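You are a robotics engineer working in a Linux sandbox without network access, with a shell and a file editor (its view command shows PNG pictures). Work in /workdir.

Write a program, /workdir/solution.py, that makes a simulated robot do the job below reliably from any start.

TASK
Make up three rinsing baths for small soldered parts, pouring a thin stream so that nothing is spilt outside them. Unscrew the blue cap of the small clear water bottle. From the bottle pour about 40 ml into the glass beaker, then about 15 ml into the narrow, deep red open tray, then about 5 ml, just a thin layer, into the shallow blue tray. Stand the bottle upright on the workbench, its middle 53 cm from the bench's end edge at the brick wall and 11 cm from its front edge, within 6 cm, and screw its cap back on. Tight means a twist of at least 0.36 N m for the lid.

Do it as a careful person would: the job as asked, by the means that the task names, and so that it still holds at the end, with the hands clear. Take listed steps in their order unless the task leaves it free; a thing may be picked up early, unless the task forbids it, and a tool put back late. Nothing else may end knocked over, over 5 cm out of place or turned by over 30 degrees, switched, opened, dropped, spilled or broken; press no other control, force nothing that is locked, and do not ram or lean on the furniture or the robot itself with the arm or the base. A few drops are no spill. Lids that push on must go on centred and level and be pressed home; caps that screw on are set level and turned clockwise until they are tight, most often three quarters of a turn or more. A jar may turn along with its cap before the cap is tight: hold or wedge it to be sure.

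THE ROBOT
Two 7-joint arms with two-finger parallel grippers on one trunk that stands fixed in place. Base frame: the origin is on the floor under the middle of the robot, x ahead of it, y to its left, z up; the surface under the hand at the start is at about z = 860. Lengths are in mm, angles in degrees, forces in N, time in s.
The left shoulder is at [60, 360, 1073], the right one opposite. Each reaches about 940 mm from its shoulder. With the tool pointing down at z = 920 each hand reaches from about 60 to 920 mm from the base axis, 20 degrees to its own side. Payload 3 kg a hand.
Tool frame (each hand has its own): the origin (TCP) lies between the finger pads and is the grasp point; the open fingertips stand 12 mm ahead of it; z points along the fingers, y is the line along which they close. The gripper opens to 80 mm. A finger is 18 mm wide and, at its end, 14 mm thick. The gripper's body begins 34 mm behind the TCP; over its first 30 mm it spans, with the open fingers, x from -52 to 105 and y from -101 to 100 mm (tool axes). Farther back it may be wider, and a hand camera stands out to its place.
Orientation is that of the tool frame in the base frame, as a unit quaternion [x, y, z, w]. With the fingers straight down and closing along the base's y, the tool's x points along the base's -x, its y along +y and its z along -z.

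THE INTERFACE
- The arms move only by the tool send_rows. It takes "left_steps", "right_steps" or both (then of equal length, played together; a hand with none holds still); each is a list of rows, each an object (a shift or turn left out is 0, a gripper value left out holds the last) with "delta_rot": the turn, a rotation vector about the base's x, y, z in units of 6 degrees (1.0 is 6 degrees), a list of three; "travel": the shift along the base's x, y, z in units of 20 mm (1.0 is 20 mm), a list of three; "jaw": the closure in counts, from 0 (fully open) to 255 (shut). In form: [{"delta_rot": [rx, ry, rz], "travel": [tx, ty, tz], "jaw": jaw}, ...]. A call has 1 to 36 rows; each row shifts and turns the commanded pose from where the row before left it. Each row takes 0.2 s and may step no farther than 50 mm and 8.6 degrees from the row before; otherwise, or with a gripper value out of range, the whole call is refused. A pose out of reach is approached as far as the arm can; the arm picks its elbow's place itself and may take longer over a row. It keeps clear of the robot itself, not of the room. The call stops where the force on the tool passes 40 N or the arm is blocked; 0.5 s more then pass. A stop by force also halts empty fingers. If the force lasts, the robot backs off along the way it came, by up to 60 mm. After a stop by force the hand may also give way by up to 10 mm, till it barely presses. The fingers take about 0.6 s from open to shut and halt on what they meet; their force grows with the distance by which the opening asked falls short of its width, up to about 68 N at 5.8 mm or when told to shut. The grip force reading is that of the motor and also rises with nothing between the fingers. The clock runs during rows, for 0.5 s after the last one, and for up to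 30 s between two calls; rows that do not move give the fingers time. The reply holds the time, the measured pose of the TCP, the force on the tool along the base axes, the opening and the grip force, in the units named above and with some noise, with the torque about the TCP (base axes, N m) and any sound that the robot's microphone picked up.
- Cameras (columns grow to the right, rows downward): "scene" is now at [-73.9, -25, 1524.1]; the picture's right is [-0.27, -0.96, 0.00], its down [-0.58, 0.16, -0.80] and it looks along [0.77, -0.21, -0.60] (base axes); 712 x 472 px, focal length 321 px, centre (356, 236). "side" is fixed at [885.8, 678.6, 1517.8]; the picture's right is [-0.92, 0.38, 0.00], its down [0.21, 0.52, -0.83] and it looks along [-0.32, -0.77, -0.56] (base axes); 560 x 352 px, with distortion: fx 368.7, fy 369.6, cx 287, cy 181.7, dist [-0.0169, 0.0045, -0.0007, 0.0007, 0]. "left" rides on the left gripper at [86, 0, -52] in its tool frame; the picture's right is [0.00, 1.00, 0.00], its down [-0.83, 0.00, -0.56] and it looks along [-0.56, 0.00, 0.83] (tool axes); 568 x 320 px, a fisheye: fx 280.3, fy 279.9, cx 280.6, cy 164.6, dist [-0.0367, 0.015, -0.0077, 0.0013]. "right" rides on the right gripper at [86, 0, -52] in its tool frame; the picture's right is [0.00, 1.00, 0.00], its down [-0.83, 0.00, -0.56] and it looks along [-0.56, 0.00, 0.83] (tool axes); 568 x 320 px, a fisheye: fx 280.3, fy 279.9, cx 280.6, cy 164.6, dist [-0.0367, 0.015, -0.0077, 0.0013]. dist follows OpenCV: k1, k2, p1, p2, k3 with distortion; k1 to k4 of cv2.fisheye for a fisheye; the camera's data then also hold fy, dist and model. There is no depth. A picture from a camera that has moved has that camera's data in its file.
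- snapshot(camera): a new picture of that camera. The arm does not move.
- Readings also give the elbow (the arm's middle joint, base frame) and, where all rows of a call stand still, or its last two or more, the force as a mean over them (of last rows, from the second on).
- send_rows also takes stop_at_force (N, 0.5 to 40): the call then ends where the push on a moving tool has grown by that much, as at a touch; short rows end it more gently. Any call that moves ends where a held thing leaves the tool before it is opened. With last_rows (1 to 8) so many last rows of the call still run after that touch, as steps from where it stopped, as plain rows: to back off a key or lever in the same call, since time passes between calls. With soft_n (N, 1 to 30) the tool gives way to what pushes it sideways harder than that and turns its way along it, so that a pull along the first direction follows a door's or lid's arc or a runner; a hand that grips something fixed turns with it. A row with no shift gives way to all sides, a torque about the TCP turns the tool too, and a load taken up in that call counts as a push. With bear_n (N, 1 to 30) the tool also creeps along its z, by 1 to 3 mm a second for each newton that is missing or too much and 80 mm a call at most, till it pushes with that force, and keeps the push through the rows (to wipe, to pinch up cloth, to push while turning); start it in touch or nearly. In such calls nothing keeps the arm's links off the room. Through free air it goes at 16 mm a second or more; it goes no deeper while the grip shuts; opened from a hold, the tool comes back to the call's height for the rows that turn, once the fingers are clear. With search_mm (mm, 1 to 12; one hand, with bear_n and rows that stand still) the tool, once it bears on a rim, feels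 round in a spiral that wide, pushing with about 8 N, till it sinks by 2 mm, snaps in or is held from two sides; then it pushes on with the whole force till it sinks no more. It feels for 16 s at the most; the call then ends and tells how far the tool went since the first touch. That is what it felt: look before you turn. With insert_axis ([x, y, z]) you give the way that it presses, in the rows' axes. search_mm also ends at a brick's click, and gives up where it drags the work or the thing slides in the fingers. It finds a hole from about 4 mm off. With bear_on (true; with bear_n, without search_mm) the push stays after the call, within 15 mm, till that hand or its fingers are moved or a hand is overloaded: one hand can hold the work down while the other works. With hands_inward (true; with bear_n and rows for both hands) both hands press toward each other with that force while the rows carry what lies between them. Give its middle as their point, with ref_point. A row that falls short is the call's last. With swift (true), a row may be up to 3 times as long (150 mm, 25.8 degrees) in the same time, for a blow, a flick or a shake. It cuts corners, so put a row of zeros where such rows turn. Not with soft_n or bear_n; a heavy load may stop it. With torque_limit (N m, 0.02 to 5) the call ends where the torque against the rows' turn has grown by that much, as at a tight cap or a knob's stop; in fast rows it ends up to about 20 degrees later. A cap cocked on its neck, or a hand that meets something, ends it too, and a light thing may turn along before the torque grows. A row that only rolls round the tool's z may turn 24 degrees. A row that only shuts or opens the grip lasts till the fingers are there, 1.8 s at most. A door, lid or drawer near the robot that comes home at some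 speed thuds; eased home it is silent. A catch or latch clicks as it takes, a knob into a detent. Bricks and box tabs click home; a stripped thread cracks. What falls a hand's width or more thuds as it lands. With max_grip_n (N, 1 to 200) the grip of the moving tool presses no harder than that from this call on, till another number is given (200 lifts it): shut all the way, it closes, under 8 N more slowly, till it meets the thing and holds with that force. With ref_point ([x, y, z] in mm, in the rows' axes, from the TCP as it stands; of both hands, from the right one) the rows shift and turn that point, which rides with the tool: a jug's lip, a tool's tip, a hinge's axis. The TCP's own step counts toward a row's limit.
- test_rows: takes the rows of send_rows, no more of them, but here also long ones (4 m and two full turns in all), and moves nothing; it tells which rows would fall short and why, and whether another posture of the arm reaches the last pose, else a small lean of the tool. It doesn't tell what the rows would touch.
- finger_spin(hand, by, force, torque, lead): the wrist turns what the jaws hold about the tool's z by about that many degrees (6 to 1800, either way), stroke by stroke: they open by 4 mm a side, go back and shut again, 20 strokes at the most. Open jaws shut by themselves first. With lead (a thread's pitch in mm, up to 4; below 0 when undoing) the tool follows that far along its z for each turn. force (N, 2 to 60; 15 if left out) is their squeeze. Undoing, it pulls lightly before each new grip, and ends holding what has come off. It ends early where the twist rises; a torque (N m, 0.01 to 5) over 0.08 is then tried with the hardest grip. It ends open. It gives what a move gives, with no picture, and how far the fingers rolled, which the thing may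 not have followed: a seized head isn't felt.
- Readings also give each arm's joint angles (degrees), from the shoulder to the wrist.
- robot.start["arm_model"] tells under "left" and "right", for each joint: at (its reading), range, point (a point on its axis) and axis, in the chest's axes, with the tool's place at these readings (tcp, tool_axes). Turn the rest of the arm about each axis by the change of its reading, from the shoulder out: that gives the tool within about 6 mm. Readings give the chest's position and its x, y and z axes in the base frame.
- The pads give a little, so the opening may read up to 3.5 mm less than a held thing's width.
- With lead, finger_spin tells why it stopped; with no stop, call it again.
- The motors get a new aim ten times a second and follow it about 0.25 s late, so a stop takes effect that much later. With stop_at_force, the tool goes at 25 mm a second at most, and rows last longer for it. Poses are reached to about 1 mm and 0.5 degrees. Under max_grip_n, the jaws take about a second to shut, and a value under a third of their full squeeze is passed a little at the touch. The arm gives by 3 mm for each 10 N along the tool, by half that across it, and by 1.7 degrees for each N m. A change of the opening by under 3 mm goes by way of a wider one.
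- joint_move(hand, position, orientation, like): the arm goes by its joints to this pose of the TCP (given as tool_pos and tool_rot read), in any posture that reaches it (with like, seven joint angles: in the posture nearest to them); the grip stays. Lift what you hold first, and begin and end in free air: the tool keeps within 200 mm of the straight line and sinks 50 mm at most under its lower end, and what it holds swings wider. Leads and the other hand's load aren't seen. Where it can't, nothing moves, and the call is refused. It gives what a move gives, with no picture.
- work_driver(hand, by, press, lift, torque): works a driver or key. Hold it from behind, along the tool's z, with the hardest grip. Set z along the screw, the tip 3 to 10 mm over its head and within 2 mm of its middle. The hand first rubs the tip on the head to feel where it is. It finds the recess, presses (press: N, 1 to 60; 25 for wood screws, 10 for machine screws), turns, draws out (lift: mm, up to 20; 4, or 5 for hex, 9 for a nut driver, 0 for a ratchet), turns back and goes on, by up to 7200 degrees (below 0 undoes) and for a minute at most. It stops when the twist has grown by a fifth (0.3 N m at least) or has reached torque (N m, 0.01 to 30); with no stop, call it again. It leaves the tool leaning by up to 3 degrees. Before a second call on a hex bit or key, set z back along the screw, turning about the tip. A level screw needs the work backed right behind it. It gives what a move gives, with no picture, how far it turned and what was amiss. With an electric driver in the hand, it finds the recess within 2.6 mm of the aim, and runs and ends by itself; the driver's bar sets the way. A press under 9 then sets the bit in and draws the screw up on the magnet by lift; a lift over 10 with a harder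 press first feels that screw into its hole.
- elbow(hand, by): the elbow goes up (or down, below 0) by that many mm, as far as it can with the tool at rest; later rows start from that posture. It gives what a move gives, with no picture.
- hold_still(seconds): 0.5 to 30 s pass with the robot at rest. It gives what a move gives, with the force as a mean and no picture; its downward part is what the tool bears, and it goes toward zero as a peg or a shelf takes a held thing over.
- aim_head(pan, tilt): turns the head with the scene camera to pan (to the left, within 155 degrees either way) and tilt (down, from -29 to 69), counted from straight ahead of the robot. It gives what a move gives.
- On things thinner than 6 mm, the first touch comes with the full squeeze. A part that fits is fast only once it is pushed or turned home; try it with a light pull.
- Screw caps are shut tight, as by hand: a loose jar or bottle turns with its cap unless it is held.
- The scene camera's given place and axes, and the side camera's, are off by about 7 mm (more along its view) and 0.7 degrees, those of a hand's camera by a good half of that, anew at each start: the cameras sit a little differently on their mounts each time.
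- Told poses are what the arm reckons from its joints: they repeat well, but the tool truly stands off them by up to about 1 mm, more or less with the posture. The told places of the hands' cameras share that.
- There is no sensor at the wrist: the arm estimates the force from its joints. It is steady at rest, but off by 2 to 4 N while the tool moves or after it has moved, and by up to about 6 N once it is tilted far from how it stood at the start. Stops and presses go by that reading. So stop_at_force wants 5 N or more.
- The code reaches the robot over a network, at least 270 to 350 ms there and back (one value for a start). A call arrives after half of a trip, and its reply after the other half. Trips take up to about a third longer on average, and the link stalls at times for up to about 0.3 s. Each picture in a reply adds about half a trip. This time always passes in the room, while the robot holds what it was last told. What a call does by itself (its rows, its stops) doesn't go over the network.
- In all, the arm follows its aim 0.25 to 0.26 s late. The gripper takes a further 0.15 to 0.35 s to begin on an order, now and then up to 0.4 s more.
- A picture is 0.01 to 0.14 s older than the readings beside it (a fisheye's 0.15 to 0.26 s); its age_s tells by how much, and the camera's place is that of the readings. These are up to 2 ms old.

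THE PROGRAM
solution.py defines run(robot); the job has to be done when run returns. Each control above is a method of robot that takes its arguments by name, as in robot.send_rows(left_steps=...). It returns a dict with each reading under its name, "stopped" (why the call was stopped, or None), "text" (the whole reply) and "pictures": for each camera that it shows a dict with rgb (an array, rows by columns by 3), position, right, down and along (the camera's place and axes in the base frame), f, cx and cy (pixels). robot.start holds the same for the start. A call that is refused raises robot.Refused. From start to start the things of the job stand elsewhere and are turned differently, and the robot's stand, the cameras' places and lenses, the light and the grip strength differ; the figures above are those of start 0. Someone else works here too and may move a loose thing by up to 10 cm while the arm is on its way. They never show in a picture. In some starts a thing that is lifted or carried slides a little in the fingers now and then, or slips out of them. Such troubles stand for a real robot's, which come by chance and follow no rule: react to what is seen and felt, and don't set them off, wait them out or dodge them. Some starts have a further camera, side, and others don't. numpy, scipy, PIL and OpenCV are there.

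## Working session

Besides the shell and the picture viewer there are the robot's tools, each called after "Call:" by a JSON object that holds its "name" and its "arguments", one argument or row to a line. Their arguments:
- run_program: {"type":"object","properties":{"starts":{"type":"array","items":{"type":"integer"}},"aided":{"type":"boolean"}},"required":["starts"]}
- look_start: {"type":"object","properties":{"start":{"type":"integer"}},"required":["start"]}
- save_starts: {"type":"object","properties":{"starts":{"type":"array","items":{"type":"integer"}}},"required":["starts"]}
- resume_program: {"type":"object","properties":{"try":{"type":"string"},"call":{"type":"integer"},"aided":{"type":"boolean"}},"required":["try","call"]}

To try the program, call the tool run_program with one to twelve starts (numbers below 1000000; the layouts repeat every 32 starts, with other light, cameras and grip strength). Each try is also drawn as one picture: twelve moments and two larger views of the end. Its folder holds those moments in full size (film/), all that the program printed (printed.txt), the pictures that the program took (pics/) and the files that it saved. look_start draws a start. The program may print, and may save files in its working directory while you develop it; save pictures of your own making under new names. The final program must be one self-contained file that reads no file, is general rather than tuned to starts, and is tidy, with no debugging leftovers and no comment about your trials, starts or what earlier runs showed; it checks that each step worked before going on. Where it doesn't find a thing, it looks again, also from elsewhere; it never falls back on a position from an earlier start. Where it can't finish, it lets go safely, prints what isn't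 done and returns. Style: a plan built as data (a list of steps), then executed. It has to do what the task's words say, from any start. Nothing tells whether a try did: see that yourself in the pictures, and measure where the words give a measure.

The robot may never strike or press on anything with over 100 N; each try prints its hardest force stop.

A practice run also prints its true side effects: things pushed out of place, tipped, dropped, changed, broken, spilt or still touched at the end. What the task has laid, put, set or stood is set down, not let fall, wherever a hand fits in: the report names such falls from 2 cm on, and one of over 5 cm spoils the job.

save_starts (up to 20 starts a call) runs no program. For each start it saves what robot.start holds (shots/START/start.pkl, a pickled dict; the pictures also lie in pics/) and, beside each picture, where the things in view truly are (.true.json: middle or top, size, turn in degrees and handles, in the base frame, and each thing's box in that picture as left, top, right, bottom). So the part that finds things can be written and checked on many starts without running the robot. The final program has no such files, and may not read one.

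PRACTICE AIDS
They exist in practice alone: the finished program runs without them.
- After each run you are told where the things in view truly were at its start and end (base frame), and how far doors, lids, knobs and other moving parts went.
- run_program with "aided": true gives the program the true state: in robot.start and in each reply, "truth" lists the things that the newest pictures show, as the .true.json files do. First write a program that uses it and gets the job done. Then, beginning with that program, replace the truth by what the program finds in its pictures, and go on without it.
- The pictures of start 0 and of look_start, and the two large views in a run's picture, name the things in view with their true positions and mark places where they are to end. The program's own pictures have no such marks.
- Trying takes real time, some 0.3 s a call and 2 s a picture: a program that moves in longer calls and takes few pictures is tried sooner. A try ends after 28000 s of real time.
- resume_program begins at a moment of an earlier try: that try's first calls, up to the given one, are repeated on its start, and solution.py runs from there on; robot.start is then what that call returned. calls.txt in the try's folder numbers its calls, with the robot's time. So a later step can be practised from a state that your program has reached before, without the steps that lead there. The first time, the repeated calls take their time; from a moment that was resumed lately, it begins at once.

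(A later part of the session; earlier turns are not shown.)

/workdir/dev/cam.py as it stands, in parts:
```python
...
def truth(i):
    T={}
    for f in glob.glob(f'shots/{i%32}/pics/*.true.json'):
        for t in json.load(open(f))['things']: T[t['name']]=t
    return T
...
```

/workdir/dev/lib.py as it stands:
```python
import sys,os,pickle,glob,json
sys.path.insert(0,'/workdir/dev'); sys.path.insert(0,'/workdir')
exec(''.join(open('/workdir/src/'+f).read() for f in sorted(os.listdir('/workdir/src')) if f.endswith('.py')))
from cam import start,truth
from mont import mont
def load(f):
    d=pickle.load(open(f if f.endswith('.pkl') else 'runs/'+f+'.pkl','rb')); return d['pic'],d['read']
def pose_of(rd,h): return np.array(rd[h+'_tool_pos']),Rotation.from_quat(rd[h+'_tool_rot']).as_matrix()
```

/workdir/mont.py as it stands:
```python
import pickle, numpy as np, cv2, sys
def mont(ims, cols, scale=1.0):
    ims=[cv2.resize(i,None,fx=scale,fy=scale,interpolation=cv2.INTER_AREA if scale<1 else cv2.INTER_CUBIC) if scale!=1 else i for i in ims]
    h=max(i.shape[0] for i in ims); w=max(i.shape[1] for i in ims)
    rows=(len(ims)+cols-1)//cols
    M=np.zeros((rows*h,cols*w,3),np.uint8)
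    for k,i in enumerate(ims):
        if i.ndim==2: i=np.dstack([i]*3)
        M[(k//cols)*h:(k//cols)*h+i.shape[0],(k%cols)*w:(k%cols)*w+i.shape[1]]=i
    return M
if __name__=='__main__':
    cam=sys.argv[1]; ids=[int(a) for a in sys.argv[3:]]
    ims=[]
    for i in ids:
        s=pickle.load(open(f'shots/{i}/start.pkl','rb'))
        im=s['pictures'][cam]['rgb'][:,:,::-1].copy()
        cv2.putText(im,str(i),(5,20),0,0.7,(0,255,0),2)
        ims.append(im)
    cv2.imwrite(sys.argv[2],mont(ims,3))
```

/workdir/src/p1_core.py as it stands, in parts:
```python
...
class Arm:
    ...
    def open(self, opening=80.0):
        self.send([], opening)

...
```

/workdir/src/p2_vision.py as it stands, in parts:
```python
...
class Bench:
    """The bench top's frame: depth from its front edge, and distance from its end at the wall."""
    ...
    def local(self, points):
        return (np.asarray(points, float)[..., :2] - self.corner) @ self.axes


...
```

```bash
cd /workdir && cat > dev/lay.py <<'E'
exec(open('dev/lib.py').read())
import collections
def layout(i):
    T=truth(i); W=T['workbench right end']['top']; return T,Bench((W[0]-190,W[1]-330),0)
if __name__=='__main__':
  A=collections.defaultdict(list)
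  for i in range(32):
    T,b=layout(i)
    s=''
    for n in ('water bottle','lab beaker','small red tray','blue load tray'):
        t=T[n]; s+=' %s(%d,%d,%d)'%(n.split()[-1][:2] if 'tray' not in n else n.split()[1][:2],*b.local(t['centre']),t.get('yaw',0))
    print(i,b.corner,s)
    for n,t in T.items():
        p=t.get('centre',t.get('top'))
        if p is not None: A[n].append((*b.local(p),p[2]-860,*t.get('size',[0,0,0])[:3],t.get('yaw',0)) if len(t.get('size',[0,0,0]))>2 else (*b.local(p),p[2]-860,*t['size'],0,0))
  for n,a in A.items():
    a=np.array(a); print(n,len(a),a.min(0).astype(int).tolist(),a.max(0).astype(int).tolist())
E
python3 dev/lay.py
```

```text
0 [ 590. -450.]  bo(178,553,-18) be(111,244,143) re(172,674,35) lo(92,631,-62)
1 [ 640. -500.]  bo(112,492,-142) be(125,361,60) re(199,895,-115) lo(114,621,80)
2 [ 640. -550.]  bo(115,425,-86) be(127,294,-63) re(141,820,-71) lo(184,610,52)
3 [ 590. -500.]  bo(103,536,-134) be(218,108,124) re(71,802,-177) lo(211,558,53)
4 [ 640. -450.]  bo(87,582,63) be(217,140,11) re(164,866,-50) lo(215,478,-94)
5 [ 540. -550.]  bo(98,363,164) be(122,96,-135) re(199,726,-44) lo(197,473,-55)
6 [ 640. -500.]  bo(108,499,144) be(137,290,21) re(124,840,-106) lo(215,492,-58)
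7 [ 590. -550.]  bo(84,473,164) be(146,196,-12) re(154,702,-136) lo(146,608,-6)
8 [ 540. -500.]  bo(125,477,-157) be(224,103,-169) re(138,687,104) lo(213,404,135)
9 [ 540. -500.]  bo(143,549,-13) be(187,170,-82) re(306,822,-144) lo(224,611,107)
10 [ 590. -550.]  bo(162,417,63) be(77,258,-121) re(127,774,179) lo(233,534,34)
11 [ 590. -500.]  bo(102,368,135) be(151,265,-146) re(253,852,165) lo(279,542,171)
12 [ 640. -500.]  bo(179,568,-127) be(139,317,21) re(153,790,8) lo(215,432,-94)
13 [ 590. -550.]  bo(92,469,-131) be(86,310,-144) re(308,802,172) lo(207,447,66)
14 [ 590. -550.]  bo(76,349,169) be(177,420,-123) re(178,804,-14) lo(187,550,-91)
15 [ 640. -500.]  bo(121,539,-13) be(140,141,-41) re(80,795,-144) lo(203,547,63)
16 [ 540. -500.]  bo(87,249,161) be(162,106,-23) re(174,777,80) lo(181,611,-103)
17 [ 590. -550.]  bo(94,419,-177) be(207,444,-86) re(123,701,79) lo(203,540,73)
18 [ 590. -550.]  bo(71,246,5) be(161,321,-98) re(166,701,-10) lo(186,552,79)
19 [ 590. -550.]  bo(89,313,126) be(164,153,150) re(96,744,65) lo(88,421,84)
20 [ 540. -550.]  bo(102,511,53) be(175,136,-58) re(269,785,-127) lo(194,501,-109)
21 [ 590. -500.]  bo(87,277,-135) be(228,140,-5) re(123,776,111) lo(239,461,-171)
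22 [ 540. -500.]  bo(90,431,-157) be(105,300,-23) re(138,843,-140) lo(292,540,-5)
23 [ 640. -450.]  bo(229,457,81) be(306,141,20) re(265,852,-67) lo(208,613,119)
24 [ 590. -500.]  bo(82,493,21) be(204,271,163) re(116,789,-144) lo(215,493,58)
25 [ 590. -550.]  bo(221,551,101) be(158,249,-135) re(201,725,125) lo(234,460,68)
26 [ 540. -500.]  bo(122,396,-106) be(198,236,30) re(106,671,171) lo(225,616,143)
27 [ 590. -450.]  bo(207,485,118) be(95,325,102) re(189,766,-129) lo(206,606,33)
28 [ 540. -450.]  bo(123,544,159) be(88,269,-38) re(169,889,180) lo(203,527,-100)
29 [ 640. -550.]  bo(72,272,-120) be(178,388,-40) re(84,669,-47) lo(220,514,43)
30 [ 540. -500.]  bo(155,407,-101) be(181,289,-122) re(89,646,87) lo(213,507,47)
31 [ 590. -500.]  bo(166,387,-87) be(111,126,-11) re(297,729,-150) lo(187,534,-23)
water bottle 32 [71, 246, 74, 56, 56, 148, -177] [229, 582, 74, 56, 56, 148, 169]
lab beaker 32 [77, 96, 47, 75, 71, 95, -169] [306, 444, 47, 75, 71, 95, 163]
small red tray 32 [71, 646, 10, 34, 50, 20, -177] [308, 895, 10, 34, 50, 20, 180]
blue load tray 32 [88, 404, 4, 60, 50, 8, -171] [292, 631, 4, 60, 50, 8, 171]
workbench right end 32 [190, 330, 0, 600, 220, 0, 0] [190, 330, 0, 600, 220, 0, 0]
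vice jaw 32 [-46, 130, 70, 0, 0, 0, 0] [-45, 130, 70, 0, 0, 0, 0]
vice screw bar 32 [-120, 130, 46, 0, 0, 0, 0] [-120, 130, 46, 0, 0, 0, 0]
lid 32 [71, 246, 143, 30, 30, 16, -177] [229, 582, 143, 30, 30, 16, 169]
parts scale tare button 5 [289, 235, 19, 0, 0, 0, 0] [289, 235, 19, 0, 0, 0, 0]
brass wire coil 2 [290, 594, 2, 26, 3, 31, 130] [290, 594, 2, 26, 3, 31, 130]
copper wire coil 1 [313, 632, 2, 22, 3, 27, 90] [313, 632, 2, 22, 3, 27, 90]
solder coil 1 [383, 895, 57, 20, 3, 25, -118] [383, 895, 57, 20, 3, 25, -118]
crane boom 1 [430, 846, 92, 0, 0, 0, 0] [430, 846, 92, 0, 0, 0, 0]
parts scale 1 [375, 290, 9, 170, 220, 18, -90] [375, 290, 9, 170, 220, 18, -90]
test button 1 [345, 428, 24, 0, 0, 0, 0] [345, 428, 24, 0, 0, 0, 0]
```

```bash
cd /workdir && cat sh.py && ls runs/012_start20/pics runs/010_start30/pics | head -70; cat runs/012_start20/printed.txt; cat runs/012_start20/calls.txt | head -20; cat runs/012_start20/pics/$(ls runs/012_start20/pics | grep json | tail -1)
```

```text
import sys,pickle,cv2,glob,os
from mont import mont
def load(f):
    if f.endswith('.pkl'): return pickle.load(open(f,'rb'))['pic']['rgb'][:,:,::-1].copy()
    return cv2.imread(f)
if __name__=='__main__':
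    out=sys.argv[1]; cols=int(sys.argv[2]); sc=float(sys.argv[3]); ims=[]
    for f in sys.argv[4:]:
        crop=None
        if '@' in f: f,c=f.split('@'); crop=[int(a) for a in c.split(',')]
        im=load(f)
        if crop: im=im[crop[1]:crop[3],crop[0]:crop[2]].copy()
        im=cv2.resize(im,None,fx=sc,fy=sc,interpolation=cv2.INTER_CUBIC if sc>=1 else cv2.INTER_AREA)
        cv2.putText(im,os.path.basename(f)[:-4],(3,14),0,0.5,(0,200,0),1)
        ims.append(im)
    cv2.imwrite(out,mont(ims,cols))
runs/010_start30/pics:
016_right.json
016_right.png
018_left.json
018_left.png
028_right.json
028_right.png
035_right.json
035_right.png
042_right.json
042_right.png
051_right.json
051_right.png
055_right.json
055_right.png
056_left.json
056_left.png
064_left.json
064_left.png

runs/012_start20/pics:
000_left.json
000_left.png
000_right.json
000_right.png
000_scene.json
000_scene.png
000_side.json
000_side.png
005_right.json
005_right.png
008_right.json
008_right.png
010_right.json
010_right.png
013_left.json
013_left.png
022_right.json
022_right.png
029_right.json
029_right.png
036_right.json
036_right.png
043_right.json
043_right.png
050_right.json
050_right.png
053_right.json
053_right.png
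055_left.json
055_left.png
063_left.json
063_left.png
 right [552.9, -26.6, 1059.9] [0.705, -0.05, 0.706, 0.05] [20.2, 6.8, 28.5, 135.2, -118.9, 72.2, -35.1] F [-1.1, -1.7, 4.2] [-0.17, 0.7, 0.61] w 80.0 0.1 t 8.4
55.1
 right [641.8, -38.9, 923.2] [0.705, -0.051, 0.706, 0.05] [19.6, 32.8, 21.8, 121.7, -133.9, 79.2, -27.5] F [-1.2, 0.4, 2.2] [-0.18, 0.33, 0.29] w 55.1 49.4 t 15.9
 left [642.3, -38.3, 1008.0] [0.406, 0.914, 0.003, -0.002] [24.9, 32.0, 12.3, 83.1, -7.4, 66.1, -9.5] F [-0.2, -0.8, 1.7] [0.03, -0.03, -0.26] w 43.9 0.0 t 25.9
None left [642.2, -39.3, 1009.1] [-0.277, 0.961, 0.002, -0.002] [34.3, 31.5, 0.2, 82.8, -0.1, 66.1, 66.7] F [-1.5, -1.8, 3.0] [0.24, -0.03, -0.15] w 28.5 36.5 t 32.5
 right [642.0, -38.9, 923.2] [0.704, -0.051, 0.706, 0.05] [19.6, 32.8, 21.7, 121.7, -134.0, 79.3, -27.5] F [-1.1, -0.1, 1.4] [-0.18, 0.26, 0.39] w 55.1 49.4 t 32.5
{'name': 'lid', 'centre': [642.0, -39.0, 1004.0], 'size': [30.0, 30.0, 16.0], 'yaw': 133.0, 'tilt': 0, 'foot_top_z': [996.0, 1012.0]} 53.0
None left [642.1, -38.6, 1008.7] [-0.276, 0.961, 0.002, -0.002] [34.1, 31.3, 0.4, 83.1, -0.2, 65.9, 66.6] F [-0.1, -1.6, -0.2] [0.18, -0.01, -0.21] w 28.5 41.4 t 43.1
 right [641.7, -38.8, 923.2] [0.704, -0.05, 0.707, 0.051] [19.7, 32.8, 21.7, 121.7, -134.0, 79.4, -27.7] F [-2.8, 1.3, 2.7] [-0.25, 0.51, 0.38] w 55.1 49.0 t 43.1
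{'name': 'lid', 'centre': [642.0, -39.0, 1005.0], 'size': [30.0, 30.0, 16.0], 'yaw': -147.0, 'tilt': 0, 'foot_top_z': [997.0, 1013.0]} 53.0
None left [642.2, -39.0, 1009.6] [-0.275, 0.962, 0.0, 0.001] [33.9, 31.1, 0.7, 83.4, -0.5, 65.5, 66.6] F [-0.4, -0.4, 0.5] [0.06, -0.11, -0.15] w 28.6 35.6 t 54.2
 right [641.7, -38.8, 923.2] [0.704, -0.05, 0.707, 0.05] [19.7, 32.8, 21.7, 121.7, -133.9, 79.3, -27.5] F [-1.3, 1.0, 2.0] [-0.36, 0.31, 0.27] w 55.1 49.2 t 54.2
{'name': 'lid', 'centre': [642.0, -39.0, 1006.0], 'size': [30.0, 30.0, 16.0], 'yaw': -67.0, 'tilt': 0, 'foot_top_z': [998.0, 1014.0]} 53.0
None left [642.1, -38.8, 1010.2] [-0.277, 0.961, 0.001, 0.001] [33.8, 31.1, 0.8, 83.3, -0.6, 65.6, 66.9] F [-0.2, -1.8, 0.7] [0.07, 0.13, -0.05] w 28.7 40.7 t 64.9
 right [641.8, -38.9, 923.2] [0.705, -0.051, 0.706, 0.05] [19.7, 32.8, 21.7, 121.7, -133.9, 79.3, -27.5] F [-0.1, 1.3, 2.2] [-0.11, 0.33, 0.15] w 55.1 49.2 t 64.9
{'name': 'lid', 'centre': [642.0, -39.0, 1007.0], 'size': [30.0, 30.0, 16.0], 'yaw': 13.0, 'tilt': 0, 'foot_top_z': [999.0, 1015.0]} 53.0
None left [642.2, -38.8, 1011.3] [-0.274, 0.962, -0.001, -0.001] [33.5, 31.1, 1.1, 83.3, -0.5, 65.7, 66.5] F [0.4, -1.9, 0.2] [0.17, 0.01, -0.25] w 28.9 36.1 t 75.9
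 right [641.8, -38.9, 923.2] [0.704, -0.051, 0.706, 0.049] [19.7, 32.8, 21.7, 121.7, -133.9, 79.3, -27.5] F [0.0, 1.3, 3.1] [-0.16, 0.43, 0.13] w 55.1 49.5 t 75.9
{'name': 'lid', 'centre': [642.0, -39.0, 1007.0], 'size': [30.0, 30.0, 16.0], 'yaw': 92.0, 'tilt': 0, 'foot_top_z': [999.0, 1016.0]} 53.0
('pull', None) left [642.2, -38.4, 1019.3] [-0.275, 0.961, -0.001, -0.001] [33.5, 30.7, 1.1, 82.6, -0.5, 66.7, 66.5] F [-0.1, -1.9, 0.6] [0.25, -0.15, -0.16] w 28.9 35.7 t 78.5
stopped in row 9 (left hand): the force on the tool changed by as much as was asked; the commanded pose now lies on the row's line, as far along as the tool got
 left [630.1, 399.9, 872.3] [-0.002, 1.0, 0.0, -0.001] [9.1, 21.4, -13.0, 122.6, 7.9, 36.9, -9.3] F [0.3, -1.5, 1.6] [0.22, 0.14, -0.17] w 28.9 35.9 t 89.9
1 2.5 s send_rows
2 8.4 s send_rows
3 10.6 s send_rows
4 10.9 s snapshot
5 13.6 s send_rows
6 13.9 s snapshot
7 15.9 s send_rows
8 16.2 s snapshot
9 20.4 s send_rows
10 20.7 s snapshot
11 22.9 s send_rows
12 23.9 s send_rows
13 24.9 s send_rows
14 25.9 s send_rows
15 28.8 s send_rows
16 32.5 s send_rows
17 32.8 s snapshot
18 34.7 s send_rows
19 38.1 s send_rows
20 39.7 s send_rows
{"position": [543.4, 400.8, 1023.8], "right": [-0.0048, 1.0, -0.0007], "down": [0.8274, 0.0043, 0.5615], "along": [0.5615, 0.0022, -0.8274], "f": 280.3, "cx": 280.6, "cy": 164.6, "fy": 279.9, "dist": [-0.0367, 0.015, -0.0077, 0.0013], "model": "fisheye", "age_s": 0.182}
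```

```bash
cd /workdir && python3 sh.py v/a.png 3 1 runs/012_start20/{pre,at,held,above,u4,open,capheld,capdown}.pkl runs/013_start20/{v1,p3_0,w1,g3a_0}.pkl
```

```text
(no output)
```

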